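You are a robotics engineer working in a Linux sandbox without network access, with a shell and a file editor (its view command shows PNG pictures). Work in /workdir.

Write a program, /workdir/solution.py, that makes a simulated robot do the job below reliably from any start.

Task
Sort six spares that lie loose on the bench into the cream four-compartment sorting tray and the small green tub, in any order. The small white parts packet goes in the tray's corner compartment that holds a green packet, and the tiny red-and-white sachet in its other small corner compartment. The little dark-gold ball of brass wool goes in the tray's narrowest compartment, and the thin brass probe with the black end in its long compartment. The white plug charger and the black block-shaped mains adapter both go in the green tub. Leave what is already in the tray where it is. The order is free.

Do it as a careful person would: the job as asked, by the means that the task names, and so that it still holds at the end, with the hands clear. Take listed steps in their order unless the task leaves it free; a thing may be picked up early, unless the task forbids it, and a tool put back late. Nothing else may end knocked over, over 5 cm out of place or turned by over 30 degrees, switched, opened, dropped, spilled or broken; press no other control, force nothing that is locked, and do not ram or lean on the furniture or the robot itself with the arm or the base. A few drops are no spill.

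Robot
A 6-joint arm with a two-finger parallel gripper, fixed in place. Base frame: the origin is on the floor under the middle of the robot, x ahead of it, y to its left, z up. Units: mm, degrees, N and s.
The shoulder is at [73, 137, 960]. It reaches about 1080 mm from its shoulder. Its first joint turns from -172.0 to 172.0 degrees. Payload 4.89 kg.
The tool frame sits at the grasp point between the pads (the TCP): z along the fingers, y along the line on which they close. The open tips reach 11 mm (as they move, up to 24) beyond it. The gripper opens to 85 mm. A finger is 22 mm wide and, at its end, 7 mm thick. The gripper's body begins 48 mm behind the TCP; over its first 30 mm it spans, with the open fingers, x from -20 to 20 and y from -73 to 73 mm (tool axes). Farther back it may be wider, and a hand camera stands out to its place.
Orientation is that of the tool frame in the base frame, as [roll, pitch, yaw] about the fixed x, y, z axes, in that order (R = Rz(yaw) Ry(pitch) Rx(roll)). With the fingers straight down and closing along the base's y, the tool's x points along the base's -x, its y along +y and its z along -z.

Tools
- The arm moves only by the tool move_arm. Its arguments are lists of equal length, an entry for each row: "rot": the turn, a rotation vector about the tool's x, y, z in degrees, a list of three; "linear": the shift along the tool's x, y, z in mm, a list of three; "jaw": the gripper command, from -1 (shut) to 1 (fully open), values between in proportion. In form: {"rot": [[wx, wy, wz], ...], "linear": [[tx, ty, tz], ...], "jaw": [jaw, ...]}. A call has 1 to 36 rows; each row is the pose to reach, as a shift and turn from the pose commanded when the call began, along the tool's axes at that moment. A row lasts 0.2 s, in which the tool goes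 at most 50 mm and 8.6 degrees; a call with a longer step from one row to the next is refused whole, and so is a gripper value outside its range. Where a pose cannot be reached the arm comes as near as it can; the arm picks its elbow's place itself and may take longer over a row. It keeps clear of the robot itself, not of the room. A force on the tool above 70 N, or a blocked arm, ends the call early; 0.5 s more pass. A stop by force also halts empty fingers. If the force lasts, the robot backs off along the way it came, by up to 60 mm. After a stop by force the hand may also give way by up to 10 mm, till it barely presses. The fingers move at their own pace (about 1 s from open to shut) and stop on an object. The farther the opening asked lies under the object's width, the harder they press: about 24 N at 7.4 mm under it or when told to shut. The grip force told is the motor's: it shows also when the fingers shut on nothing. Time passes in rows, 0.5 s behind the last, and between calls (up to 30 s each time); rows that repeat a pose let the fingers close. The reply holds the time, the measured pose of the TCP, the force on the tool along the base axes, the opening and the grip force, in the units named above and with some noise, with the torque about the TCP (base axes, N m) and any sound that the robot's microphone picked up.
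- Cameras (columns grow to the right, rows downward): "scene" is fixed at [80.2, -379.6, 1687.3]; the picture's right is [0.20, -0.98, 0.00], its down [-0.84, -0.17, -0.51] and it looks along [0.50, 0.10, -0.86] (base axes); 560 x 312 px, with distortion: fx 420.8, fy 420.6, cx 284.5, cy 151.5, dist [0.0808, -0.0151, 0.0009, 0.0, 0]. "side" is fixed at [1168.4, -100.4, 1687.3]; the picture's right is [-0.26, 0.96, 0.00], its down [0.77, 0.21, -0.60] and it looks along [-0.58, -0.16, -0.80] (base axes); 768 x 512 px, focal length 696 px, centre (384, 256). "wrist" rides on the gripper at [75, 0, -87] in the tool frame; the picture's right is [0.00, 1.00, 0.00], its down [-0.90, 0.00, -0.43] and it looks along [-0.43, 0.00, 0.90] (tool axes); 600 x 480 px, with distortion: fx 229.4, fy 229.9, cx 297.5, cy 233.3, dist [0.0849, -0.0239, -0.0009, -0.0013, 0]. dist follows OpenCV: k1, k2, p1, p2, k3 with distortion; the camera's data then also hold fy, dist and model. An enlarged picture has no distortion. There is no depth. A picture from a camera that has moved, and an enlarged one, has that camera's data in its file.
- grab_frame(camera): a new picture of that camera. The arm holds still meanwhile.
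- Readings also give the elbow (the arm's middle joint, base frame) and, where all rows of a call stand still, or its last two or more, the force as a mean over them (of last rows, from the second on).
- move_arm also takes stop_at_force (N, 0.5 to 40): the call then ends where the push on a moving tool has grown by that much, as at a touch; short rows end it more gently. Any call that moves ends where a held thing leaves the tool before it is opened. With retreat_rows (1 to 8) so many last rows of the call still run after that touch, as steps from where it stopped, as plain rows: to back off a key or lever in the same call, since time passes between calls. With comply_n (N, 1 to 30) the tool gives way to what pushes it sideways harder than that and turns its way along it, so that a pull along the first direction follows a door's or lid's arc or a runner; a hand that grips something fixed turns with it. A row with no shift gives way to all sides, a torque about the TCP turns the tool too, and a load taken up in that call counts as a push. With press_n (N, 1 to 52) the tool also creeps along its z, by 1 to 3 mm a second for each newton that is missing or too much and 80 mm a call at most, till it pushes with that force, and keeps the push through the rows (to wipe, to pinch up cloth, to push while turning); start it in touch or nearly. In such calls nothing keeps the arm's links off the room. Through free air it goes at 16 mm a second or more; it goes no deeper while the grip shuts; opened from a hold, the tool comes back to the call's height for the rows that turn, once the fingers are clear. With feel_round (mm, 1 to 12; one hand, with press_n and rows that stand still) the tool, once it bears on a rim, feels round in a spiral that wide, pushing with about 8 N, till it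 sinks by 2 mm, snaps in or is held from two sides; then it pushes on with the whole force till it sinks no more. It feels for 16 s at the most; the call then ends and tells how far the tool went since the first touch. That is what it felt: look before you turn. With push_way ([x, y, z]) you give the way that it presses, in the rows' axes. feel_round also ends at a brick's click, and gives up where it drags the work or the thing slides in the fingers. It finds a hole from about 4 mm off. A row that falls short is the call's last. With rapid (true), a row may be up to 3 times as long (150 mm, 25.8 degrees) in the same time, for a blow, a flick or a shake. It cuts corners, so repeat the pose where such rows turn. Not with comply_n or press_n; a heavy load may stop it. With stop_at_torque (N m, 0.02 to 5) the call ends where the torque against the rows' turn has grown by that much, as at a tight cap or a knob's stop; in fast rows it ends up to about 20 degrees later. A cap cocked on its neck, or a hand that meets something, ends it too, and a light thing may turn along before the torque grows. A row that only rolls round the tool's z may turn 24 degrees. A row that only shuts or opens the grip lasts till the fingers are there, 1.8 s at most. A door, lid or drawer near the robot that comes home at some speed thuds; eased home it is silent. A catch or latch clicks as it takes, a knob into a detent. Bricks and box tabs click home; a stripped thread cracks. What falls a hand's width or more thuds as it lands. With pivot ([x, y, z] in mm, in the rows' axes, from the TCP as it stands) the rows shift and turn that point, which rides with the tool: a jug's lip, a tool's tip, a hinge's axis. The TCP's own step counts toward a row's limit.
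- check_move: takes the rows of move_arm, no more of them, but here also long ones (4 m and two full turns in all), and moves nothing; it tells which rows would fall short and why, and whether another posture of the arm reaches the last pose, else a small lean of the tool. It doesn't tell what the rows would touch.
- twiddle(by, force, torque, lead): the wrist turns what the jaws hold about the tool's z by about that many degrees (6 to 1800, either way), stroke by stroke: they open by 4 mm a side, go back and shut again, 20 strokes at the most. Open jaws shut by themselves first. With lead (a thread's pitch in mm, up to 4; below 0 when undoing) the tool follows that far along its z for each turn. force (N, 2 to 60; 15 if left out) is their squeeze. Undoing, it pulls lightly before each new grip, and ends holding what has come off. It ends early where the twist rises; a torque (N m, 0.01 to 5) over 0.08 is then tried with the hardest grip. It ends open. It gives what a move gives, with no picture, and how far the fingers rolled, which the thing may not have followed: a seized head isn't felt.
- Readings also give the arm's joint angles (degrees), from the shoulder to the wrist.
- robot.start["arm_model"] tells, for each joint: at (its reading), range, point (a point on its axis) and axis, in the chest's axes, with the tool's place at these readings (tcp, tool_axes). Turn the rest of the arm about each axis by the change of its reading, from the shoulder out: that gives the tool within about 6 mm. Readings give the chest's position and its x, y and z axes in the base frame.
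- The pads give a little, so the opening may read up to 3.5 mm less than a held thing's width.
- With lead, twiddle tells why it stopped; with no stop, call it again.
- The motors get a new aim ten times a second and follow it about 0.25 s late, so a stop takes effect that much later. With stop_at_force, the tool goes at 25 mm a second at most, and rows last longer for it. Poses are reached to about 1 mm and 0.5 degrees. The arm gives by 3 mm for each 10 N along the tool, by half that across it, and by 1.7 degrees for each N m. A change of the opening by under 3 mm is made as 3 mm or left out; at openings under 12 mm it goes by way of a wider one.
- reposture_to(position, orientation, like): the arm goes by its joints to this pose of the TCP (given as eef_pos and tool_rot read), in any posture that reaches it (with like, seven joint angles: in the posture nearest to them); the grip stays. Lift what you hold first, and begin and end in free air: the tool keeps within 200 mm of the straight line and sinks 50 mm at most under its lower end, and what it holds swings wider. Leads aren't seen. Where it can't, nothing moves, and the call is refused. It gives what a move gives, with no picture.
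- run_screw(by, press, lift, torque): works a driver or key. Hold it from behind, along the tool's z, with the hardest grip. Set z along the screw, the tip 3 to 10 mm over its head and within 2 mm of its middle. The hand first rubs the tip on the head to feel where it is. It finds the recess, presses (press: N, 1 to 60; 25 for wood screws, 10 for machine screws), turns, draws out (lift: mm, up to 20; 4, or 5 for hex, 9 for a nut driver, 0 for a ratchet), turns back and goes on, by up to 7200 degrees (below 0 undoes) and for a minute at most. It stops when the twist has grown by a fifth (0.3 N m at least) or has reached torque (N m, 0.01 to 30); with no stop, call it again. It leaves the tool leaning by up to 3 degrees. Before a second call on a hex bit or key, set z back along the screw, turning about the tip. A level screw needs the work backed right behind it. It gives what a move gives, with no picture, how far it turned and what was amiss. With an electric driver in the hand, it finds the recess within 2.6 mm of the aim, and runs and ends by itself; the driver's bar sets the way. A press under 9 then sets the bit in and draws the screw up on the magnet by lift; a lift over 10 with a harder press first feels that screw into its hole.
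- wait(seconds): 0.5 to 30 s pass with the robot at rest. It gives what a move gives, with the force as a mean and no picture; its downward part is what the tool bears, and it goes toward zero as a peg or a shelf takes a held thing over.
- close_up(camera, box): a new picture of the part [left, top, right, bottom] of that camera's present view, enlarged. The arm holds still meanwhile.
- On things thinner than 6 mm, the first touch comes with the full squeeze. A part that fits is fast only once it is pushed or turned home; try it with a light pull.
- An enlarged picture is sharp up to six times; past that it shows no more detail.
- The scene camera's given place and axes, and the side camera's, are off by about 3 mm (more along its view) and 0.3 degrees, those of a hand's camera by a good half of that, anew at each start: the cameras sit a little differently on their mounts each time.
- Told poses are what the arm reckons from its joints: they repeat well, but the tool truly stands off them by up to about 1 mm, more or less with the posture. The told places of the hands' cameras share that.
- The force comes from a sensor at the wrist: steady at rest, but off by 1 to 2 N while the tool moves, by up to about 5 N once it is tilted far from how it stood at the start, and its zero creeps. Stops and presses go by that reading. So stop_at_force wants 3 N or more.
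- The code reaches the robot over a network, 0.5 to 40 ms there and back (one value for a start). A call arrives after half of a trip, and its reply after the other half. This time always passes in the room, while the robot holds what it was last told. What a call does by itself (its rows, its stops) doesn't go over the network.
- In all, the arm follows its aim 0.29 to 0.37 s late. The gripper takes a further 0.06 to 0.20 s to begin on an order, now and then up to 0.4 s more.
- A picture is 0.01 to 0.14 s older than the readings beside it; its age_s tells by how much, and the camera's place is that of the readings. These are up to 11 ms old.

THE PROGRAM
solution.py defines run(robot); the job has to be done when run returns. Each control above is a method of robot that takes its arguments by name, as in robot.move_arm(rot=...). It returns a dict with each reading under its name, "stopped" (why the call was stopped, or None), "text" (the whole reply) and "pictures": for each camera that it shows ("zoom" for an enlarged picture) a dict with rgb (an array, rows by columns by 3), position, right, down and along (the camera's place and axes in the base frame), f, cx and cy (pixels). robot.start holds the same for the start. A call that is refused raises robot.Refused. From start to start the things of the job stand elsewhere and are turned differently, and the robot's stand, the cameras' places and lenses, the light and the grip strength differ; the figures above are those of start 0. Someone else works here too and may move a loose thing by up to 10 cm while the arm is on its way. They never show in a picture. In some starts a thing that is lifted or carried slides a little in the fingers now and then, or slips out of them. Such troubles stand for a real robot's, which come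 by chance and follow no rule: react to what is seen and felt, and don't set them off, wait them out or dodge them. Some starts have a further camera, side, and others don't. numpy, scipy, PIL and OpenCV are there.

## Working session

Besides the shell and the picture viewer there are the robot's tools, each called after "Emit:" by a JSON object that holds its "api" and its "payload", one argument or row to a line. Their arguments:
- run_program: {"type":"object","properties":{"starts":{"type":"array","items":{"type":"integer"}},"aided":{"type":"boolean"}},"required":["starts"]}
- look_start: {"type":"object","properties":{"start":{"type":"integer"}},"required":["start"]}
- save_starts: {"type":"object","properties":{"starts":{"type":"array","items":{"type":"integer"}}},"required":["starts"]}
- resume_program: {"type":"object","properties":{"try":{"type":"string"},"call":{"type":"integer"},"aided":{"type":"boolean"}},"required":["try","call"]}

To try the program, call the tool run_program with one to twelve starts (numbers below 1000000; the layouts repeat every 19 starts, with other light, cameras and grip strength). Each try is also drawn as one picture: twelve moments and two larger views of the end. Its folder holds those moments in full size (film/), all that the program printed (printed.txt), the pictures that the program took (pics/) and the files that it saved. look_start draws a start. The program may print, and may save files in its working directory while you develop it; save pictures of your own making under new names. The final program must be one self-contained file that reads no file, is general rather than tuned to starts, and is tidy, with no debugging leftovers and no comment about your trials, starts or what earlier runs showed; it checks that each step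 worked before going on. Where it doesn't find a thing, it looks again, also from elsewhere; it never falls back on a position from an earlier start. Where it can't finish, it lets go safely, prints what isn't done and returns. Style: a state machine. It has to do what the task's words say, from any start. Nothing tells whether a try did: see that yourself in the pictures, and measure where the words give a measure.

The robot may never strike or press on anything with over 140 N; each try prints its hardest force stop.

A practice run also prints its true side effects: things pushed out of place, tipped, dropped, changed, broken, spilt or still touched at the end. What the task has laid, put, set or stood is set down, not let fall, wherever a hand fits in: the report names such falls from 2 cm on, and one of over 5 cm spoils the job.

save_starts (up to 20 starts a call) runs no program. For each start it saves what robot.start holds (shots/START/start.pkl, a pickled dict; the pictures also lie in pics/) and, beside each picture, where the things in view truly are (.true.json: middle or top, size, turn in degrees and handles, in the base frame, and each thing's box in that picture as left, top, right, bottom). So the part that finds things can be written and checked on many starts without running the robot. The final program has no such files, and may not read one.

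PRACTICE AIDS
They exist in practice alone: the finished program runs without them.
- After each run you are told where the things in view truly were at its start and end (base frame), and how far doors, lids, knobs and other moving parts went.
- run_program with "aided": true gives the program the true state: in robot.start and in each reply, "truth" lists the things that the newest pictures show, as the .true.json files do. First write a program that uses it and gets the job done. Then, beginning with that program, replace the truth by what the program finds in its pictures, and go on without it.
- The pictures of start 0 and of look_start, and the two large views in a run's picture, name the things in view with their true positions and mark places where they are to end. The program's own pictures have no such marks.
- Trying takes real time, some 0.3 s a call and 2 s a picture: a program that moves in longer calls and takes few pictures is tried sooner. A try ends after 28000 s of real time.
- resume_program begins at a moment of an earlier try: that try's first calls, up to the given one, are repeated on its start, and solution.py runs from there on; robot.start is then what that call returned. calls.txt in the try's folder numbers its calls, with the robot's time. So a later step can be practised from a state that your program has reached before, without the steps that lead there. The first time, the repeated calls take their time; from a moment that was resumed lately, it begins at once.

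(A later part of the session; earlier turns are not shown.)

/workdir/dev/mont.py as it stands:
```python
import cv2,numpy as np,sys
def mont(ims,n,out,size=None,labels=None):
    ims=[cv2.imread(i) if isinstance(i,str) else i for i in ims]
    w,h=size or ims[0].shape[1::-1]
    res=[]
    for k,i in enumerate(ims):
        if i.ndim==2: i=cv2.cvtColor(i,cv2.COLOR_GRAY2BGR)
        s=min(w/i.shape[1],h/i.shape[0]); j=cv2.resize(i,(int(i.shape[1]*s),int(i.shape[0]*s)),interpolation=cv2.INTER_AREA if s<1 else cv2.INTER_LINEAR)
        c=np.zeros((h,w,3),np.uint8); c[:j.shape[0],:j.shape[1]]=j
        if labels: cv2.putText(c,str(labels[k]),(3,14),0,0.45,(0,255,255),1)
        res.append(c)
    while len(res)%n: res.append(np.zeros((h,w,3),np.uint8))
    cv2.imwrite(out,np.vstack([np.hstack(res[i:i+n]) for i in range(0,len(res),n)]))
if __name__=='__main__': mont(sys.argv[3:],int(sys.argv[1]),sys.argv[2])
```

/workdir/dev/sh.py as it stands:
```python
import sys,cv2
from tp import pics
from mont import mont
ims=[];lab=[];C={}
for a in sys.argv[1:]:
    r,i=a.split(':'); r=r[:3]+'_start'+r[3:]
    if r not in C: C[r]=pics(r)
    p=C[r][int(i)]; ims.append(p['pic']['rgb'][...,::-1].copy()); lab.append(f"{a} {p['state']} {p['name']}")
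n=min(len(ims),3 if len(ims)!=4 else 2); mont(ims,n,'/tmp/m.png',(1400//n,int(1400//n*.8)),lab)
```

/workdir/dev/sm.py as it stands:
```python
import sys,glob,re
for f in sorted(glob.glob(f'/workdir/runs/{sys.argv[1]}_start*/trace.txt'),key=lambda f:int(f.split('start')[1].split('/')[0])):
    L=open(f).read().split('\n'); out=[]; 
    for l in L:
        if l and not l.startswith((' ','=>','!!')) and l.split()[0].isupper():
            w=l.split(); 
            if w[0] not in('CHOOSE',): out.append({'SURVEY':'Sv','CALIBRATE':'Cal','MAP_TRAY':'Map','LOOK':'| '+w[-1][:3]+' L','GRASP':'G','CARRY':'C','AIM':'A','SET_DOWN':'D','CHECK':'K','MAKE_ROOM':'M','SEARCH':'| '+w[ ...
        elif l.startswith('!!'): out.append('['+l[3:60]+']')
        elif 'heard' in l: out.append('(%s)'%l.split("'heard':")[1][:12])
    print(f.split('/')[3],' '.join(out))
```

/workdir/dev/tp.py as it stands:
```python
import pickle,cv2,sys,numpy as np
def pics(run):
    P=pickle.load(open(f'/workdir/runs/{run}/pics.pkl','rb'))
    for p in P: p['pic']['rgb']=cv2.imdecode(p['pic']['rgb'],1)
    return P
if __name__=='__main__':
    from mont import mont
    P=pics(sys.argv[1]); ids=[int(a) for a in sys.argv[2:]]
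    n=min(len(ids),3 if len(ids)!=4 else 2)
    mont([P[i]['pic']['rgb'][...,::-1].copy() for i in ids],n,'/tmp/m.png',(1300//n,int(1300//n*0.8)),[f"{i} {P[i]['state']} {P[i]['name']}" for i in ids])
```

Emit:
{"api": "run_program", "payload": {
  "starts": [7,9,14,15,16,17,18,38,42,46],
  "aided": true
}}

```text
start 7: the program ran to its end; ended at 331 s after 204 calls; force stops 0; side effects: none; picture: runs/014_start7/film.png
truly, at the start (base frame, mm): plug charger middle [661.0, -254.0, 762.0], turned -127.0 degrees; green tub top [813.0, -35.0, 752.0], turned -135.0 degrees; mains adapter middle [656.0, -7.0, 763.0], turned -87.0 degrees; brass wool ball middle [490.0, -165.0, 760.0], turned 10.0 degrees; front middle compartment top [696.0, -429.0, 752.0], turned -144.0 degrees; brass probe middle [690.0, -138.0, 754.0], turned -135.0 degrees; long back compartment top [755.0, -507.0, 752.0], turned -144.0 degrees; paste sachet middle [740.0, -95.0, 752.0], turned -171.0 degrees; front left compartment top [753.0, -388.0, 752.0], turned -144.0 degrees; narrow parts packet middle [564.0, -105.0, 759.0], turned 95.0 degrees; front right compartment top [640.0, -470.0, 752.0], turned -144.0 degrees; temperature up key middle [481.0, -628.0, 802.0], slid to -0.0 (shut 0.0, open 2.0); separator power switch middle [460.0, -649.0, 796.0], turned to -12.0 degrees (shut -12.0, open 12.0); temperature down key middle [481.0, -628.0, 786.0], slid to -0.0 (shut 0.0, open 2.0); vacuum button middle [437.0, -673.0, 796.0], slid to -0.0 (shut 0.0, open 2.0); middle storage box front latch middle [565.0, -696.0, 906.0], turned to 0.0 degrees (shut 0.0, open 80.0)
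truly, at the end (base frame, mm): plug charger middle [807.0, -41.0, 773.0], turned 45.0 degrees; green tub top [813.0, -35.0, 752.0], turned -135.0 degrees; mains adapter middle [833.0, -14.0, 765.0], turned -45.0 degrees; brass wool ball middle [677.0, -414.0, 763.0], turned 62.0 degrees; front middle compartment top [696.0, -429.0, 752.0], turned -144.0 degrees; brass probe middle [718.0, -529.0, 756.0], turned -84.0 degrees; long back compartment top [755.0, -507.0, 752.0], turned -144.0 degrees; paste sachet middle [730.0, -384.0, 755.0], turned -136.0 degrees; front left compartment top [753.0, -388.0, 752.0], turned -144.0 degrees; narrow parts packet middle [626.0, -453.0, 761.0], turned 129.0 degrees; front right compartment top [640.0, -470.0, 752.0], turned -144.0 degrees; charging board middle [751.0, -508.0, 755.0], turned -125.0 degrees; sorting tray middle [721.0, -461.0, 762.0], turned -144.0 degrees; charging board middle [765.0, -503.0, 753.0], turned -52.0 degrees; camera cover middle [720.0, -452.0, 755.0], turned -53.0 degrees; camera cover middle [717.0, -451.0, 753.0], turned -46.0 degrees
truly, parts that move: temperature up key slides from 0 (shut) to 2 (open) mm: -0 at the start, -0 to -0 on the way, -0 at the end; separator power switch turns from -12 (shut) to 12 (open) degrees: -12 at the start, -12 to -12 on the way, -12 at the end; temperature down key slides from 0 (shut) to 2 (open) mm: -0 at the start, -0 to -0 on the way, -0 at the end; vacuum button slides from 0 (shut) to 2 (open) mm: -0 at the start, -0 to -0 on the way, -0 at the end; middle storage box front latch turns from 0 (shut) to 80 (open) degrees: 0 at the start, 0 to 0 on the way, 0 at the end; top storage box front latch turns from 0 (shut) to 80 (open) degrees: 0 at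 the start, 0 to 0 on the way, 0 at the end; bottom storage box front latch turns from 0 (shut) to 80 (open) degrees: 0 at the start, 0 to 0 on the way, 0 at the end; top storage box lid turns from 0 (shut) to 170 (open) degrees: -0 at the start, -0 to -0 on the way, -0 at the end
CARRY: Slipped ; CARRY: Slipped ; all six spares are sorted

start 9: the program ran to its end; ended at 271 s after 174 calls; force stops 0; side effects: none; picture: runs/014_start9/film.png
truly, at the start (base frame, mm): plug charger middle [516.0, -368.0, 762.0], turned -125.0 degrees; green tub top [778.0, -71.0, 752.0], turned -135.0 degrees; mains adapter middle [733.0, 75.0, 763.0], turned 166.0 degrees; brass wool ball middle [528.0, -274.0, 760.0], turned -125.0 degrees; front middle compartment top [660.0, -465.0, 752.0], turned -144.0 degrees; brass probe middle [655.0, -174.0, 754.0], turned -135.0 degrees; long back compartment top [719.0, -542.0, 752.0], turned -144.0 degrees; paste sachet middle [737.0, -180.0, 752.0], turned 180.0 degrees; front left compartment top [718.0, -423.0, 752.0], turned -144.0 degrees; narrow parts packet middle [489.0, -117.0, 759.0], turned 20.0 degrees; front right compartment top [605.0, -505.0, 752.0], turned -144.0 degrees; SIM tray middle [719.0, -393.0, 755.0], turned -65.0 degrees; SIM tray middle [720.0, -411.0, 753.0], turned -63.0 degrees; SIM tray middle [730.0, -401.0, 755.0], turned -65.0 degrees
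truly, at the end (base frame, mm): plug charger middle [774.0, -76.0, 773.0], turned 46.0 degrees; green tub top [779.0, -70.0, 752.0], turned -135.0 degrees; mains adapter middle [799.0, -50.0, 765.0], turned 136.0 degrees; brass wool ball middle [640.0, -450.0, 763.0], turned -59.0 degrees; front middle compartment top [660.0, -465.0, 752.0], turned -144.0 degrees; brass probe middle [682.0, -565.0, 756.0], turned -84.0 degrees; long back compartment top [719.0, -542.0, 752.0], turned -144.0 degrees; paste sachet middle [693.0, -421.0, 755.0], turned -137.0 degrees; front left compartment top [718.0, -423.0, 752.0], turned -144.0 degrees; narrow parts packet middle [591.0, -488.0, 761.0], turned -54.0 degrees; front right compartment top [605.0, -505.0, 752.0], turned -144.0 degrees; charging board middle [715.0, -543.0, 755.0], turned -125.0 degrees; sorting tray middle [686.0, -496.0, 762.0], turned -144.0 degrees; charging board middle [730.0, -539.0, 753.0], turned -52.0 degrees; camera cover middle [685.0, -487.0, 755.0], turned -53.0 degrees; camera cover middle [682.0, -487.0, 753.0], turned -46.0 degrees
truly, parts that move: top storage box front latch turns from 0 (shut) to 80 (open) degrees: 0 at the start, 0 to 0 on the way, 0 at the end; middle storage box front latch turns from 0 (shut) to 80 (open) degrees: 0 at the start, 0 to 0 on the way, 0 at the end; bottom storage box front latch turns from 0 (shut) to 80 (open) degrees: 0 at the start, 0 to 0 on the way, 0 at the end; top storage box lid turns from 0 (shut) to 170 (open) degrees: -0 at the start, -0 to -0 on the way, -0 at the end; middle storage box lid turns from 0 (shut) to 170 (open) degrees: -0 at the start, -0 to -0 on the way, -0 at the end; front carton flap turns from 0 (shut) to 190 (open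) degrees: 172 at the start, 172 to 172 on the way, 172 at the end; carton lid turns from 0 (shut) to 200 (open) degrees: 187.2 at the start, 187.2 to 187.2 on the way, 187.2 at the end
all six spares are sorted

start 14: the program ran to its end; ended at 269 s after 181 calls; force stops 0; side effects: none; picture: runs/014_start14/film.png
truly, at the start (base frame, mm): plug charger middle [573.0, -99.0, 762.0], turned -123.0 degrees; green tub top [884.0, -35.0, 752.0], turned -135.0 degrees; mains adapter middle [672.0, -73.0, 763.0], turned 86.0 degrees; brass wool ball middle [641.0, -288.0, 760.0], turned 100.0 degrees; front middle compartment top [767.0, -429.0, 752.0], turned -144.0 degrees; brass probe middle [761.0, -138.0, 754.0], turned -135.0 degrees; long back compartment top [825.0, -507.0, 752.0], turned -144.0 degrees; paste sachet middle [671.0, -173.0, 752.0], turned 29.0 degrees; front left compartment top [824.0, -388.0, 752.0], turned -144.0 degrees; narrow parts packet middle [558.0, -268.0, 759.0], turned 153.0 degrees; front right compartment top [711.0, -470.0, 752.0], turned -144.0 degrees
truly, at the end (base frame, mm): plug charger middle [878.0, -41.0, 773.0], turned 44.0 degrees; green tub top [884.0, -35.0, 752.0], turned -135.0 degrees; mains adapter middle [904.0, -15.0, 765.0], turned 135.0 degrees; brass wool ball middle [746.0, -414.0, 763.0], turned 167.0 degrees; front middle compartment top [767.0, -429.0, 752.0], turned -144.0 degrees; brass probe middle [788.0, -529.0, 756.0], turned -84.0 degrees; long back compartment top [825.0, -507.0, 752.0], turned -144.0 degrees; paste sachet middle [800.0, -386.0, 755.0], turned 43.0 degrees; front left compartment top [824.0, -388.0, 752.0], turned -144.0 degrees; narrow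 parts packet middle [696.0, -454.0, 761.0], turned 126.0 degrees; front right compartment top [711.0, -470.0, 752.0], turned -144.0 degrees; sorting tray middle [792.0, -461.0, 762.0], turned -144.0 degrees; camera cover middle [791.0, -452.0, 755.0], turned -53.0 degrees; camera cover middle [788.0, -451.0, 753.0], turned -46.0 degrees; charging board middle [821.0, -508.0, 755.0], turned -125.0 degrees; short parts packet middle [729.0, -495.0, 761.0], turned -139.0 degrees
truly, parts that move: top storage box front latch turns from 0 (shut) to 80 (open) degrees: 0 at the start, 0 to 0 on the way, 0 at the end; middle storage box front latch turns from 0 (shut) to 80 (open) degrees: 0 at the start, 0 to 0 on the way, 0 at the end; bottom storage box front latch turns from 0 (shut) to 80 (open) degrees: 0 at the start, 0 to 0 on the way, 0 at the end; temperature up key slides from 0 (shut) to 2 (open) mm: -0 at the start, -0 to -0 on the way, -0 at the end; middle storage box lid turns from 0 (shut) to 170 (open) degrees: -0 at the start, -0 to -0 on the way, -0 at the end; front carton flap turns from 0 (shut) to 190 (open) degrees: 172 at the start, 172 to 172 on the way, 172 at the end; carton lid turns from 0 (shut) to 200 (open) degrees: 187.2 at the start, 187.2 to 187.2 on the way, 187.2 at the end
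all six spares are sorted

start 15: the program ran to its end; ended at 300 s after 187 calls; force stops 0; side effects: none; picture: runs/014_start15/film.png
truly, at the start (base frame, mm): plug charger middle [602.0, -121.0, 762.0], turned -117.0 degrees; green tub top [813.0, 36.0, 752.0], turned -135.0 degrees; mains adapter middle [596.0, 47.0, 763.0], turned -107.0 degrees; brass wool ball middle [681.0, -162.0, 760.0], turned -179.0 degrees; front middle compartment top [696.0, -359.0, 752.0], turned -144.0 degrees; brass probe middle [690.0, -68.0, 754.0], turned -135.0 degrees; long back compartment top [755.0, -436.0, 752.0], turned -144.0 degrees; paste sachet middle [679.0, -107.0, 752.0], turned 139.0 degrees; front left compartment top [753.0, -317.0, 752.0], turned -144.0 degrees; narrow parts packet middle [528.0, -32.0, 759.0], turned 32.0 degrees; front right compartment top [640.0, -399.0, 752.0], turned -144.0 degrees; side key middle [733.0, -287.0, 753.0], turned -122.0 degrees; side key middle [697.0, -334.0, 753.0], turned -61.0 degrees; antenna strip middle [703.0, -337.0, 753.0], turned -60.0 degrees; SIM tray middle [754.0, -287.0, 755.0], turned -65.0 degrees; side key middle [711.0, -351.0, 755.0], turned -83.0 degrees
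truly, at the end (base frame, mm): plug charger middle [809.0, 29.0, 773.0], turned 46.0 degrees; green tub top [814.0, 35.0, 752.0], turned -134.0 degrees; mains adapter middle [834.0, 56.0, 765.0], turned 136.0 degrees; brass wool ball middle [677.0, -344.0, 763.0], turned -135.0 degrees; front middle compartment top [696.0, -359.0, 752.0], turned -144.0 degrees; brass probe middle [717.0, -458.0, 756.0], turned -84.0 degrees; long back compartment top [755.0, -436.0, 752.0], turned -144.0 degrees; paste sachet middle [729.0, -313.0, 755.0], turned -136.0 degrees; front left compartment top [753.0, -317.0, 752.0], turned -144.0 degrees; narrow parts packet middle [626.0, -383.0, 761.0], turned -54.0 degrees; front right compartment top [640.0, -399.0, 752.0], turned -144.0 degrees; charging board middle [750.0, -437.0, 755.0], turned -125.0 degrees; charging board middle [765.0, -433.0, 753.0], turned -52.0 degrees; sorting tray middle [721.0, -390.0, 762.0], turned -144.0 degrees; camera cover middle [720.0, -381.0, 755.0], turned -53.0 degrees; camera cover middle [717.0, -381.0, 753.0], turned -46.0 degrees
truly, parts that move: top storage box front latch turns from 0 (shut) to 80 (open) degrees: 0 at the start, 0 to 0 on the way, 0 at the end; middle storage box front latch turns from 0 (shut) to 80 (open) degrees: 0 at the start, 0 to 0 on the way, 0 at the end; bottom storage box front latch turns from 0 (shut) to 80 (open) degrees: 0 at the start, 0 to 0 on the way, 0 at the end; top storage box back latch turns from 0 (shut) to 80 (open) degrees: 0 at the start, 0 to 0 on the way, 0 at the end; middle storage box back latch turns from 0 (shut) to 80 (open) degrees: 0 at the start, 0 to 0 on the way, 0 at the end; temperature up key slides from 0 (shut) to 2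 (open) mm: -0 at the start, -0 to -0 on the way, -0 at the end; temperature down key slides from 0 (shut) to 2 (open) mm: -0 at the start, -0 to -0 on the way, -0 at the end; separator power switch turns from -12 (shut) to 12 (open) degrees: -12 at the start, -12 to -12 on the way, -12 at the end
CARRY: Slipped ; all six spares are sorted

start 16: the program ran to its end; ended at 263 s after 168 calls; force stops 0; side effects: none; picture: runs/014_start16/film.png
truly, at the start (base frame, mm): plug charger middle [605.0, -27.0, 762.0], turned 27.0 degrees; green tub top [849.0, 0.0, 752.0], turned -135.0 degrees; mains adapter middle [626.0, -175.0, 763.0], turned -75.0 degrees; brass wool ball middle [652.0, -249.0, 760.0], turned -96.0 degrees; front middle compartment top [731.0, -394.0, 752.0], turned -144.0 degrees; brass probe middle [726.0, -103.0, 754.0], turned -135.0 degrees; long back compartment top [790.0, -471.0, 752.0], turned -144.0 degrees; paste sachet middle [459.0, -151.0, 752.0], turned 51.0 degrees; front left compartment top [789.0, -352.0, 752.0], turned -144.0 degrees; narrow parts packet middle [520.0, -218.0, 759.0], turned -63.0 degrees; front right compartment top [675.0, -435.0, 752.0], turned -144.0 degrees; good parts tub middle [849.0, 0.0, 770.0], turned -135.0 degrees
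truly, at the end (base frame, mm): plug charger middle [841.0, -7.0, 773.0], turned 46.0 degrees; green tub top [849.0, 0.0, 752.0], turned -135.0 degrees; mains adapter middle [868.0, 19.0, 765.0], turned -44.0 degrees; brass wool ball middle [712.0, -379.0, 763.0], turned -45.0 degrees; front middle compartment top [731.0, -394.0, 752.0], turned -144.0 degrees; brass probe middle [751.0, -493.0, 756.0], turned -84.0 degrees; long back compartment top [790.0, -471.0, 752.0], turned -144.0 degrees; paste sachet middle [763.0, -347.0, 755.0], turned 43.0 degrees; front left compartment top [789.0, -352.0, 752.0], turned -144.0 degrees; narrow parts packet middle [661.0, -420.0, 761.0], turned -54.0 degrees; front right compartment top [675.0, -435.0, 752.0], turned -144.0 degrees; charging board middle [786.0, -472.0, 755.0], turned -125.0 degrees; sorting tray middle [757.0, -426.0, 762.0], turned -144.0 degrees; charging board middle [800.0, -468.0, 753.0], turned -52.0 degrees; camera cover middle [756.0, -417.0, 755.0], turned -53.0 degrees; camera cover middle [752.0, -416.0, 753.0], turned -46.0 degrees
truly, parts that move: temperature up key slides from 0 (shut) to 2 (open) mm: -0 at the start, -0 to -0 on the way, -0 at the end; top storage box front latch turns from 0 (shut) to 80 (open) degrees: 0 at the start, 0 to 0 on the way, 0 at the end; middle storage box front latch turns from 0 (shut) to 80 (open) degrees: 0 at the start, 0 to 0 on the way, 0 at the end; top storage box lid turns from 0 (shut) to 170 (open) degrees: -0 at the start, -0 to -0 on the way, -0 at the end; middle storage box lid turns from 0 (shut) to 170 (open) degrees: -0 at the start, -0 to -0 on the way, -0 at the end; bottom storage box front latch turns from 0 (shut) to 80 (open) degrees: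 0 at the start, 0 to 0 on the way, 0 at the end; front carton flap turns from 0 (shut) to 190 (open) degrees: 172 at the start, 172 to 172 on the way, 172 at the end; carton lid turns from 0 (shut) to 200 (open) degrees: 187.2 at the start, 187.2 to 187.2 on the way, 187.2 at the end
all six spares are sorted

start 17: the program ran to its end; ended at 264 s after 168 calls; force stops 0; side effects: none; picture: runs/014_start17/film.png
truly, at the start (base frame, mm): plug charger middle [708.0, 8.0, 762.0], turned -30.0 degrees; green tub top [813.0, -35.0, 752.0], turned -135.0 degrees; mains adapter middle [592.0, -6.0, 763.0], turned -62.0 degrees; brass wool ball middle [454.0, -160.0, 760.0], turned -171.0 degrees; front middle compartment top [696.0, -429.0, 752.0], turned -144.0 degrees; brass probe middle [690.0, -138.0, 754.0], turned -135.0 degrees; long back compartment top [755.0, -507.0, 752.0], turned -144.0 degrees; paste sachet middle [583.0, -329.0, 752.0], turned 38.0 degrees; front left compartment top [753.0, -388.0, 752.0], turned -144.0 degrees; narrow parts packet middle [442.0, -247.0, 759.0], turned 100.0 degrees; front right compartment top [640.0, -470.0, 752.0], turned -144.0 degrees; temperature up key middle [481.0, -628.0, 802.0], slid to -0.0 (shut 0.0, open 2.0); top storage box front latch middle [563.0, -716.0, 938.0], turned to 0.0 degrees (shut 0.0, open 80.0); separator power switch middle [460.0, -649.0, 796.0], turned to -12.0 degrees (shut -12.0, open 12.0); middle storage box front latch middle [565.0, -696.0, 906.0], turned to 0.0 degrees (shut 0.0, open 80.0); vacuum button middle [437.0, -673.0, 796.0], slid to -0.0 (shut 0.0, open 2.0)
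truly, at the end (base frame, mm): plug charger middle [806.0, -43.0, 773.0], turned 45.0 degrees; green tub top [813.0, -35.0, 752.0], turned -135.0 degrees; mains adapter middle [833.0, -15.0, 765.0], turned -44.0 degrees; brass wool ball middle [676.0, -415.0, 763.0], turned -120.0 degrees; front middle compartment top [696.0, -429.0, 752.0], turned -144.0 degrees; brass probe middle [717.0, -530.0, 756.0], turned -84.0 degrees; long back compartment top [755.0, -507.0, 752.0], turned -144.0 degrees; paste sachet middle [729.0, -385.0, 755.0], turned 43.0 degrees; front left compartment top [753.0, -388.0, 752.0], turned -144.0 degrees; narrow parts packet middle [625.0, -455.0, 761.0], turned 126.0 degrees; front right compartment top [640.0, -470.0, 752.0], turned -144.0 degrees; charging board middle [751.0, -508.0, 755.0], turned -125.0 degrees; sorting tray middle [721.0, -461.0, 762.0], turned -144.0 degrees; charging board middle [765.0, -503.0, 753.0], turned -52.0 degrees; camera cover middle [720.0, -452.0, 755.0], turned -53.0 degrees; camera cover middle [717.0, -451.0, 753.0], turned -46.0 degrees
truly, parts that move: temperature up key slides from 0 (shut) to 2 (open) mm: -0 at the start, -0 to -0 on the way, -0 at the end; top storage box front latch turns from 0 (shut) to 80 (open) degrees: 0 at the start, 0 to 0 on the way, 0 at the end; separator power switch turns from -12 (shut) to 12 (open) degrees: -12 at the start, -12 to -12 on the way, -12 at the end; middle storage box front latch turns from 0 (shut) to 80 (open) degrees: 0 at the start, 0 to 0 on the way, 0 at the end; vacuum button slides from 0 (shut) to 2 (open) mm: -0 at the start, -0 to -0 on the way, -0 at the end; carton lid turns from 0 (shut) to 200 (open) degrees: 187.2 at the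 start, 187.2 to 187.2 on the way, 187.2 at the end; front carton flap turns from 0 (shut) to 190 (open) degrees: 172 at the start, 172 to 172 on the way, 172 at the end
all six spares are sorted

start 18: the program ran to its end; ended at 289 s after 184 calls; force stops 0; side effects: none; picture: runs/014_start18/film.png
truly, at the start (base frame, mm): plug charger middle [597.0, -47.0, 762.0], turned 42.0 degrees; green tub top [813.0, -35.0, 752.0], turned -135.0 degrees; mains adapter middle [553.0, -117.0, 763.0], turned -85.0 degrees; brass wool ball middle [573.0, -253.0, 760.0], turned -63.0 degrees; front middle compartment top [696.0, -429.0, 752.0], turned -144.0 degrees; brass probe middle [690.0, -138.0, 754.0], turned -135.0 degrees; long back compartment top [755.0, -507.0, 752.0], turned -144.0 degrees; paste sachet middle [594.0, -334.0, 752.0], turned 128.0 degrees; front left compartment top [753.0, -388.0, 752.0], turned -144.0 degrees; narrow parts packet middle [410.0, -245.0, 759.0], turned -99.0 degrees; front right compartment top [640.0, -470.0, 752.0], turned -144.0 degrees; temperature up key middle [481.0, -628.0, 802.0], slid to -0.0 (shut 0.0, open 2.0); separator power switch middle [460.0, -649.0, 796.0], turned to -12.0 degrees (shut -12.0, open 12.0); vacuum button middle [437.0, -673.0, 796.0], slid to -0.0 (shut 0.0, open 2.0); top storage box front latch middle [563.0, -716.0, 938.0], turned to 0.0 degrees (shut 0.0, open 80.0); middle storage box front latch middle [565.0, -696.0, 906.0], turned to 0.0 degrees (shut 0.0, open 80.0)
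truly, at the end (base frame, mm): plug charger middle [806.0, -42.0, 773.0], turned 45.0 degrees; green tub top [813.0, -35.0, 752.0], turned -135.0 degrees; mains adapter middle [833.0, -16.0, 765.0], turned -45.0 degrees; brass wool ball middle [676.0, -414.0, 763.0], turned 2.0 degrees; front middle compartment top [696.0, -429.0, 752.0], turned -144.0 degrees; brass probe middle [718.0, -531.0, 756.0], turned -84.0 degrees; long back compartment top [755.0, -507.0, 752.0], turned -144.0 degrees; paste sachet middle [729.0, -385.0, 755.0], turned -136.0 degrees; front left compartment top [753.0, -388.0, 752.0], turned -144.0 degrees; narrow parts packet middle [626.0, -455.0, 761.0], turned -54.0 degrees; front right compartment top [640.0, -470.0, 752.0], turned -144.0 degrees; charging board middle [750.0, -508.0, 755.0], turned -125.0 degrees; sorting tray middle [721.0, -461.0, 762.0], turned -144.0 degrees; charging board middle [765.0, -503.0, 753.0], turned -52.0 degrees; camera cover middle [720.0, -452.0, 755.0], turned -53.0 degrees; camera cover middle [717.0, -451.0, 753.0], turned -46.0 degrees
truly, parts that move: temperature up key slides from 0 (shut) to 2 (open) mm: -0 at the start, -0 to -0 on the way, -0 at the end; separator power switch turns from -12 (shut) to 12 (open) degrees: -12 at the start, -12 to -12 on the way, -12 at the end; vacuum button slides from 0 (shut) to 2 (open) mm: -0 at the start, -0 to -0 on the way, -0 at the end; top storage box front latch turns from 0 (shut) to 80 (open) degrees: 0 at the start, 0 to 0 on the way, 0 at the end; middle storage box front latch turns from 0 (shut) to 80 (open) degrees: 0 at the start, 0 to 0 on the way, 0 at the end; bottom storage box front latch turns from 0 (shut) to 80 (open) degrees: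 0 at the start, 0 to 0 on the way, 0 at the end; temperature down key slides from 0 (shut) to 2 (open) mm: -0 at the start, -0 to -0 on the way, -0 at the end; top storage box lid turns from 0 (shut) to 170 (open) degrees: -0 at the start, -0 to -0 on the way, -0 at the end
the fingers shut to 0.0 mm, not on the adapter; all six spares are sorted

start 38: the program ran to its end; ended at 276 s after 180 calls; force stops 0; side effects: none; picture: runs/014_start38/film.png
truly, at the start (base frame, mm): plug charger middle [569.0, -257.0, 762.0], turned 151.0 degrees; green tub top [813.0, -106.0, 752.0], turned -135.0 degrees; mains adapter middle [489.0, -175.0, 763.0], turned -136.0 degrees; brass wool ball middle [474.0, -274.0, 760.0], turned -133.0 degrees; front middle compartment top [696.0, -500.0, 752.0], turned -144.0 degrees; brass probe middle [690.0, -209.0, 754.0], turned -135.0 degrees; long back compartment top [755.0, -577.0, 752.0], turned -144.0 degrees; paste sachet middle [472.0, -337.0, 752.0], turned 29.0 degrees; front left compartment top [753.0, -458.0, 752.0], turned -144.0 degrees; narrow parts packet middle [402.0, -299.0, 759.0], turned -9.0 degrees; front right compartment top [640.0, -541.0, 752.0], turned -144.0 degrees
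truly, at the end (base frame, mm): plug charger middle [806.0, -113.0, 773.0], turned 46.0 degrees; green tub top [813.0, -106.0, 752.0], turned -135.0 degrees; mains adapter middle [833.0, -87.0, 765.0], turned 136.0 degrees; brass wool ball middle [676.0, -486.0, 763.0], turned -67.0 degrees; front middle compartment top [696.0, -500.0, 752.0], turned -144.0 degrees; brass probe middle [717.0, -601.0, 756.0], turned -84.0 degrees; long back compartment top [755.0, -577.0, 752.0], turned -144.0 degrees; paste sachet middle [729.0, -456.0, 755.0], turned 44.0 degrees; front left compartment top [753.0, -458.0, 752.0], turned -144.0 degrees; narrow parts packet middle [626.0, -527.0, 761.0], turned -54.0 degrees; front right compartment top [640.0, -541.0, 752.0], turned -144.0 degrees; sorting tray middle [721.0, -532.0, 762.0], turned -144.0 degrees; charging board middle [751.0, -579.0, 755.0], turned -125.0 degrees; camera cover middle [720.0, -523.0, 755.0], turned -53.0 degrees; charging board middle [765.0, -574.0, 753.0], turned -52.0 degrees; camera cover middle [717.0, -522.0, 753.0], turned -46.0 degrees
truly, parts that move: top storage box front latch turns from 0 (shut) to 80 (open) degrees: 0 at the start, 0 to 0 on the way, 0 at the end; middle storage box front latch turns from 0 (shut) to 80 (open) degrees: 0 at the start, 0 to 0 on the way, 0 at the end; bottom storage box front latch turns from 0 (shut) to 80 (open) degrees: 0 at the start, 0 to 0 on the way, 0 at the end; temperature up key slides from 0 (shut) to 2 (open) mm: -0 at the start, -0 to -0 on the way, -0 at the end; temperature down key slides from 0 (shut) to 2 (open) mm: -0 at the start, -0 to -0 on the way, -0 at the end; separator power switch turns from -12 (shut) to 12 (open) degrees: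 -12 at the start, -12 to -12 on the way, -12 at the end; vacuum button slides from 0 (shut) to 2 (open) mm: -0 at the start, -0 to -0 on the way, -0 at the end; front carton flap turns from 0 (shut) to 190 (open) degrees: 172 at the start, 172 to 172 on the way, 172 at the end
all six spares are sorted

start 42: the program ran to its end; ended at 356 s after 267 calls; force stops 0; side effects: none; picture: runs/014_start42/film.png
truly, at the start (base frame, mm): plug charger middle [619.0, -337.0, 762.0], turned 95.0 degrees; green tub top [849.0, -71.0, 752.0], turned -135.0 degrees; mains adapter middle [807.0, -152.0, 763.0], turned 128.0 degrees; brass wool ball middle [480.0, -281.0, 760.0], turned 51.0 degrees; front middle compartment top [731.0, -465.0, 752.0], turned -144.0 degrees; brass probe middle [725.0, -174.0, 754.0], turned -135.0 degrees; long back compartment top [790.0, -542.0, 752.0], turned -144.0 degrees; paste sachet middle [695.0, -103.0, 752.0], turned -140.0 degrees; front left compartment top [789.0, -423.0, 752.0], turned -144.0 degrees; narrow parts packet middle [638.0, -57.0, 759.0], turned 74.0 degrees; front right compartment top [675.0, -505.0, 752.0], turned -144.0 degrees
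truly, at the end (base frame, mm): plug charger middle [841.0, -76.0, 773.0], turned 45.0 degrees; green tub top [848.0, -71.0, 752.0], turned -135.0 degrees; mains adapter middle [868.0, -50.0, 765.0], turned 135.0 degrees; brass wool ball middle [713.0, -448.0, 763.0], turned 116.0 degrees; front middle compartment top [731.0, -465.0, 752.0], turned -144.0 degrees; brass probe middle [754.0, -564.0, 756.0], turned -84.0 degrees; long back compartment top [790.0, -542.0, 752.0], turned -144.0 degrees; paste sachet middle [765.0, -420.0, 755.0], turned -136.0 degrees; front left compartment top [789.0, -423.0, 752.0], turned -144.0 degrees; narrow parts packet middle [663.0, -490.0, 761.0], turned 126.0 degrees; front right compartment top [675.0, -505.0, 752.0], turned -144.0 degrees; sorting tray middle [757.0, -496.0, 762.0], turned -144.0 degrees; charging board middle [786.0, -543.0, 755.0], turned -125.0 degrees; camera cover middle [756.0, -487.0, 755.0], turned -53.0 degrees; charging board middle [800.0, -539.0, 753.0], turned -52.0 degrees; camera cover middle [752.0, -487.0, 753.0], turned -46.0 degrees
truly, parts that move: top storage box front latch turns from 0 (shut) to 80 (open) degrees: 0 at the start, 0 to 0 on the way, 0 at the end; middle storage box front latch turns from 0 (shut) to 80 (open) degrees: 0 at the start, 0 to 0 on the way, 0 at the end; bottom storage box front latch turns from 0 (shut) to 80 (open) degrees: 0 at the start, 0 to 0 on the way, 0 at the end; middle storage box lid turns from 0 (shut) to 170 (open) degrees: -0 at the start, -0 to -0 on the way, -0 at the end; separator power switch turns from -12 (shut) to 12 (open) degrees: -12 at the start, -12 to -12 on the way, -12 at the end; temperature up key slides from 0 (shut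) to 2 (open) mm: -0 at the start, -0 to -0 on the way, -0 at the end; front carton flap turns from 0 (shut) to 190 (open) degrees: 172 at the start, 172 to 172 on the way, 172 at the end; carton lid turns from 0 (shut) to 200 (open) degrees: 187.2 at the start, 187.2 to 187.2 on the way, 187.2 at the end
all six spares are sorted

start 46: the program ran to its end; ended at 278 s after 191 calls; force stops 0; side effects: none; picture: runs/014_start46/film.png
truly, at the start (base frame, mm): plug charger middle [523.0, -344.0, 762.0], turned -100.0 degrees; green tub top [849.0, -71.0, 752.0], turned -135.0 degrees; mains adapter middle [801.0, -2.0, 763.0], turned -16.0 degrees; brass wool ball middle [561.0, -439.0, 760.0], turned -15.0 degrees; front middle compartment top [731.0, -465.0, 752.0], turned -144.0 degrees; brass probe middle [726.0, -174.0, 754.0], turned -135.0 degrees; long back compartment top [790.0, -542.0, 752.0], turned -144.0 degrees; paste sachet middle [641.0, -223.0, 752.0], turned -120.0 degrees; front left compartment top [789.0, -423.0, 752.0], turned -144.0 degrees; narrow parts packet middle [536.0, -165.0, 759.0], turned -41.0 degrees; front right compartment top [675.0, -505.0, 752.0], turned -144.0 degrees; good parts tub middle [849.0, -71.0, 770.0], turned -135.0 degrees
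truly, at the end (base frame, mm): plug charger middle [841.0, -79.0, 773.0], turned 46.0 degrees; green tub top [849.0, -72.0, 752.0], turned -134.0 degrees; mains adapter middle [868.0, -51.0, 765.0], turned -43.0 degrees; brass wool ball middle [711.0, -451.0, 763.0], turned 66.0 degrees; front middle compartment top [731.0, -465.0, 752.0], turned -144.0 degrees; brass probe middle [752.0, -566.0, 756.0], turned -84.0 degrees; long back compartment top [790.0, -542.0, 752.0], turned -144.0 degrees; paste sachet middle [757.0, -410.0, 756.0], turned 37.0 degrees; front left compartment top [789.0, -423.0, 752.0], turned -144.0 degrees; narrow parts packet middle [664.0, -484.0, 761.0], turned -54.0 degrees; front right compartment top [675.0, -505.0, 752.0], turned -144.0 degrees; sorting tray middle [757.0, -496.0, 762.0], turned -144.0 degrees; charging board middle [786.0, -543.0, 755.0], turned -125.0 degrees; camera cover middle [756.0, -487.0, 755.0], turned -53.0 degrees; charging board middle [800.0, -539.0, 753.0], turned -52.0 degrees; camera cover middle [752.0, -487.0, 753.0], turned -46.0 degrees
truly, parts that move: top storage box front latch turns from 0 (shut) to 80 (open) degrees: 0 at the start, 0 to 0 on the way, 0 at the end; middle storage box front latch turns from 0 (shut) to 80 (open) degrees: 0 at the start, 0 to 0 on the way, 0 at the end; bottom storage box front latch turns from 0 (shut) to 80 (open) degrees: 0 at the start, 0 to 0 on the way, 0 at the end; temperature up key slides from 0 (shut) to 2 (open) mm: -0 at the start, -0 to -0 on the way, -0 at the end; middle storage box lid turns from 0 (shut) to 170 (open) degrees: -0 at the start, -0 to -0 on the way, -0 at the end; front carton flap turns from 0 (shut) to 190 (open) degrees: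 172 at the start, 172 to 172 on the way, 172 at the end; carton lid turns from 0 (shut) to 200 (open) degrees: 187.2 at the start, 187.2 to 187.2 on the way, 187.2 at the end
all six spares are sorted
```

```bash
cd /workdir; cp -r dev /tmp/dev_014; python3 dev/sm.py 014 | cut -c5-330; grep -v "^  " runs/014_start42/trace.txt | cut -c1-260 | grep -A1 "^LOOK\|^SEARCH\|^SURVEY\|^CALI" | grep -v "^--"
```

```text
start7 Sv Cal Map | ada L G C [CARRY: Slipped ] RECOVER | ada SEARCH | ada L G C [CARRY: Slipped ] RECOVER | ada SEARCH | pac L G C A D K | sac L G C A D K | pro L G C A D K | bal L G C A D K | ada L G C A D K M K | cha L G C A D K FINAL_CHECK FINISH [all six spares are sorted]
start9 Sv Cal Map | ada L G C A D K M K | cha L G C A D K | pac L G C A D K | sac L G C A D K | pro L G C A D K | bal L G C A D K FINAL_CHECK FINISH [all six spares are sorted]
start14 Sv Cal Map | ada L G C A D K M K | cha L G C A D K | pac L G C A D K | sac L G C A D K | pro L G C A D K | bal L G C A D K FINAL_CHECK FINISH [all six spares are sorted]
start15 Sv Cal Map | ada L G C A D K M K | cha L G C A D K | pac L G C [CARRY: Slipped ] RECOVER | pac SEARCH | pac L G C A D K | sac L G C A D K | pro L G C A D K | bal L G C A D K FINAL_CHECK FINISH [all six spares are sorted]
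start16 Sv Cal Map | ada L G C A D K M K | cha L G C A D K | pac L G C A D K | sac L G C A D K | pro L G C A D K | bal L G C A D K FINAL_CHECK FINISH [all six spares are sorted]
start17 Sv Cal Map | ada L G C A D K M K | cha L G C A D K | pac L G C A D K | sac L G C A D K | pro L G C A D K | bal L G C A D K FINAL_CHECK FINISH [all six spares are sorted]
start18 Sv Cal Map | ada L G [the fingers shut to 0.0 mm, not on the adapter] | ada L G C A D K M K | cha L G C A D K | pac L G C A D K | sac L G C A D K | pro L G C A D K | bal L G C A D K FINAL_CHECK FINISH [all six spares are sorted]
start38 Sv Cal Map | ada L G C A D K M K | cha L G C A D K | pac L G C A D K | sac L G C A D K | pro L G C A D K | bal L G C A D K FINAL_CHECK FINISH [all six spares are sorted]
start42 Sv Cal Map | pac L G C A D K | sac L G C A D K | pro L G C A D K | bal L | bal SEARCH | bal L | bal SEARCH | bal L G C A D K | ada L G C D | ada L G C A D K M K | cha L G C A D K FINAL_CHECK FINISH [all six spares are sorted]
start46 Sv Cal Map | ada L G C A D K M K | cha L G C A D K | pac L G C A D K | sac L G C A D K | pro L G C A D K | bal L G C A D K FINAL_CHECK FINISH [all six spares are sorted]
SURVEY None
=> tray(757.9,-491.5,y36,h25,b750,s0.74) tub(851.0,-65.8,y45,h40,b750,s0.97) adapter(807.9,-148.6,y127,h26,b750,s0.96) charger(619.9,-344.1,y94,h24,b750,s0.92) packet(639.6,-53.8,y74,h17,b750,s0.99) packet(647.9,-489.9,y121,h17,b750,s0.47) sachet(696.1,-100.5,
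CALIBRATE None
=> [ 0.2 -0.2 -1. ] tub(848.1,-69.4,y45,h40,b750,s1.00) [cpu 0.3]
LOOK packet
=> ['packet(637.1,-54.6,y74,h17,b750,s1.00)'] true [638.0, -57.0, 759.0] 74.0 [cpu 0.7]
LOOK sachet
=> ['sachet(694.9,-101.5,y40,h5,b750,s0.99)'] true [695.0, -103.0, 752.0] -140.0 [cpu 0.7]
LOOK probe
=> ['probe(728.7,-176.6,y135,h8,b750,s1.00)'] true [725.0, -174.0, 754.0] -135.0 [cpu 0.5]
LOOK ball
=> [] true [480.0, -281.0, 760.0] 51.0 [cpu 2.0]
SEARCH ball
=> ['ball(895.9,-350.6,y-20,h21,b750,s1.00)'] true [480.0, -281.0, 760.0] 51.0 [cpu 0.3]
LOOK ball
=> [] true [480.0, -281.0, 760.0] 51.0 [cpu 1.8]
SEARCH ball
=> ['ball(481.0,-279.1,y20,h21,b750,s1.00)', 'ball(898.2,-350.3,y-31,h21,b750,s0.47)'] true [480.0, -281.0, 760.0] 51.0 [cpu 1.5]
LOOK ball
=> ['ball(479.7,-279.6,y0,h21,b750,s1.00)'] true [480.0, -281.0, 760.0] 51.0 [cpu 0.2]
LOOK adapter
=> ['adapter(806.0,-150.9,y128,h26,b750,s0.99)'] true [807.0, -152.0, 763.0] 128.0 [cpu 0.1]
LOOK adapter
=> ['adapter(786.2,-180.3,y128,h26,b750,s1.00)'] true [787.0, -181.0, 763.0] 128.0 [cpu 0.2]
LOOK charger
=> ['charger(619.0,-345.9,y95,h24,b750,s1.00)'] true [619.0, -337.0, 762.0] 95.0 [cpu 0.1]
```

```bash
cd /workdir; grep -A1 "^SURVEY" runs/014_start42/trace.txt | head -0; grep "^=> tray(" runs/014_start42/trace.txt | head -1 | tr ' ' '\n' | grep ball; awk '/^LOOK ball/,/^GRASP ball/' runs/014_start42/trace.txt | grep -v check | cut -c1-70 | grep -B1 "pic\|^[LS]" | grep -v "^--" | cut -c1-50 | paste - - | head -30
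```

```text
ball(841.6,-342.1,y26,h21,b750,s0.94)
LOOK ball	  112 t164 mv7 [878.8, -357.7, 842.0] g85.2/0.0N F
  113 pic 23	  115 t166 mv2 [860.0, -349.3, 841.6] g85.2/0.1N F
  116 pic 24	  118 t169 mv12 [868.0, -312.8, 842.1] g85.2/0.1N 
  119 pic 25	  121 t175 mv21 [840.4, -396.8, 842.1] g85.2/0.1N 
  122 pic 26	CHOOSE ball
SEARCH ball	  124 t178 mv12 [885.0, -301.3, 969.7] g85.2/0.0N 
  125 pic 27	  128 t180 mv4 [830.1, -395.3, 970.2] g85.2/0.1N F
  129 pic 28	CHOOSE ball
LOOK ball	  134 t182 mv5 [892.2, -348.5, 842.1] g85.2/0.1N F
  135 pic 29	  139 t184 mv2 [886.2, -347.6, 842.3] g85.2/0.0N F
  140 pic 30	  143 t187 mv12 [908.7, -315.3, 841.7] g85.2/0.1N 
  144 pic 31	  148 t193 mv21 [867.1, -393.7, 842.0] g85.2/0.1N 
  149 pic 32	CHOOSE ball
SEARCH ball	  151 t196 mv12 [842.8, -303.1, 969.4] g85.2/0.0N 
  152 pic 33	  157 t198 mv3 [845.4, -380.3, 970.4] g85.2/0.0N F
  158 pic 34	  161 t200 mv6 [769.6, -519.3, 950.2] g85.2/0.0N F
  162 pic 35	  164 t204 mv12 [888.4, -108.4, 863.4] g85.2/0.0N 
  165 pic 36	  167 t206 mv9 [734.1, -212.5, 1080.0] g85.2/0.0N 
  168 pic 37	  170 t208 mv7 [633.4, -429.3, 1080.3] g85.2/0.1N 
  171 pic 38	  172 t211 mv7 [459.4, -310.4, 1079.5] g85.2/0.1N 
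  173 pic 39	CHOOSE ball
LOOK ball	  174 t214 mv8 [515.8, -300.5, 842.4] g85.2/0.1N F
  175 pic 40	
```

```bash
cd /workdir/dev; python3 sh.py 01442:0 01442:23 01442:28 01442:29
```

```text
(no output)
```

View /tmp/m.png

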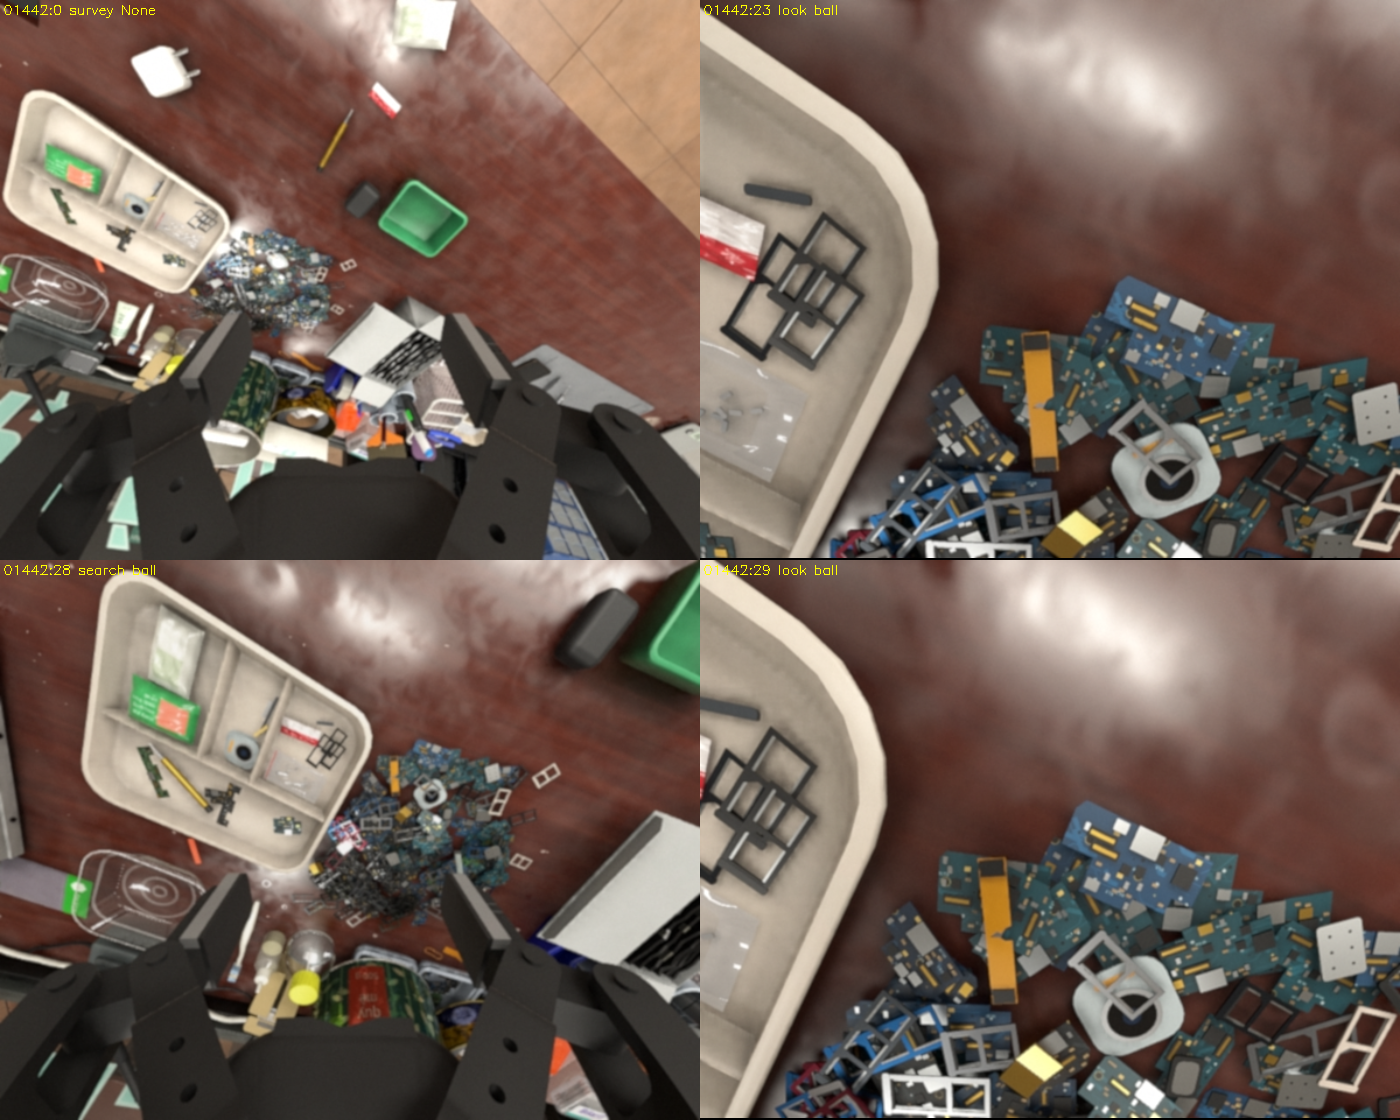

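```bash
cd /workdir; for r in 014_start7 014_start15 010_start1; do grep -B4 "Slipped" runs/$r/trace.txt | cut -c1-135; grep -A8 "Slipped" runs/$r/trace.txt | grep "^=>" | cut -c1-120; done; grep -h "inhand" runs/01[34]_start*/trace.txt | grep -v "left the" | awk -F'inhand' '{print $2}' | sed 's/stopped.*//' | tr -d '[]' | awk '{printf "%d %d %d t%s\n",$1,$2,$3,$5}' | sort | uniq -c | sort -k2,2n | awk '$2<-3 || $2>11' | head -20
```

```text
  41 t57 mv3 [656.1, -6.4, 780.6] g34.8/23.7N F[-0.8, -0.1, 0.9]  
=> along 0 open 51 cross False cost 0.1 mid [-0.3  0.  17.6] [cpu 0.0]
CARRY adapter
  42 t59 mv4 [655.7, -6.2, 829.9] g0.4/1.8N F[-1.1, -0.2, 0.3] inhand [-2.  2. 67.] tilt 0 stopped in row 4: the held thing left the to
!! CARRY: Slipped 
--
  53 t79 mv3 [658.0, -7.3, 780.5] g34.8/23.9N F[-0.5, -0.7, 1.4]  
=> along 0 open 51 cross False cost 0.1 mid [ 0.2  0.  17.5] [cpu 0.0]
CARRY adapter
  54 t80 mv4 [658.0, -7.6, 829.4] g0.8/1.9N F[-0.9, -0.4, 1.0] inhand [ 5.  4. 66.] tilt 0 stopped in row 4: the held thing left the to
!! CARRY: Slipped 
=> along 0 open 52 cross False cost 0.0 mid [-0.3 -0.  17.2] [cpu 0.0]
CARRY packet
  91 t145 mv3 [527.9, -32.2, 813.5] g36.0/34.3N F[0.1, 0.2, -0.2] inhand [-0.  0. 17.] tilt 0  
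  92 t147 mv14 [544.9, -138.2, 813.2] g0.0/26.6N F[0.2, 0.2, -0.3] inhand [ -8. -17.  54.] tilt 180 stopped in row 6: the held thing le
!! CARRY: Slipped 
=> along 0 open 32 cross False cost 0.0 mid [-0.3  0.  22.4] [cpu 0.1]
CARRY sachet
  257 check every row is in reach
  258 t378 mv3 [486.5, -184.7, 813.0] g14.8 F[0.2, 0.0, -0.2] inhand [  0. -27.  61.] tilt 0 stopped in row 3: the held thing left the 
!! CARRY: Slipped 
=> ['sachet(478.5,-208.7,y161,h5,b750,s1.00)'] true [477.0, -210.0, 752.0] -20.0 [cpu 0.5]
      1 -11 0 19 t24
      3 -11 0 18 t0
      1 -10 -1 28 t23
      1 -10 0 18 t1
      1 -10 0 26 t1
      1 -10 0 27 t1
      1 -10 0 28 t23
      2 -10 -1 19 t24
      2 -10 0 18 t0
      2 -10 0 27 t23
      2 -10 1 20 t0
      3 -10 0 19 t24
      4 -10 0 19 t0
      6 -10 0 18 t24
      1 -9 -1 18 t0
      1 -9 -1 21 t19
      1 -9 0 19 t1
      1 -9 0 20 t19
      1 -9 0 20 t20
      1 -9 0 20 t24
```

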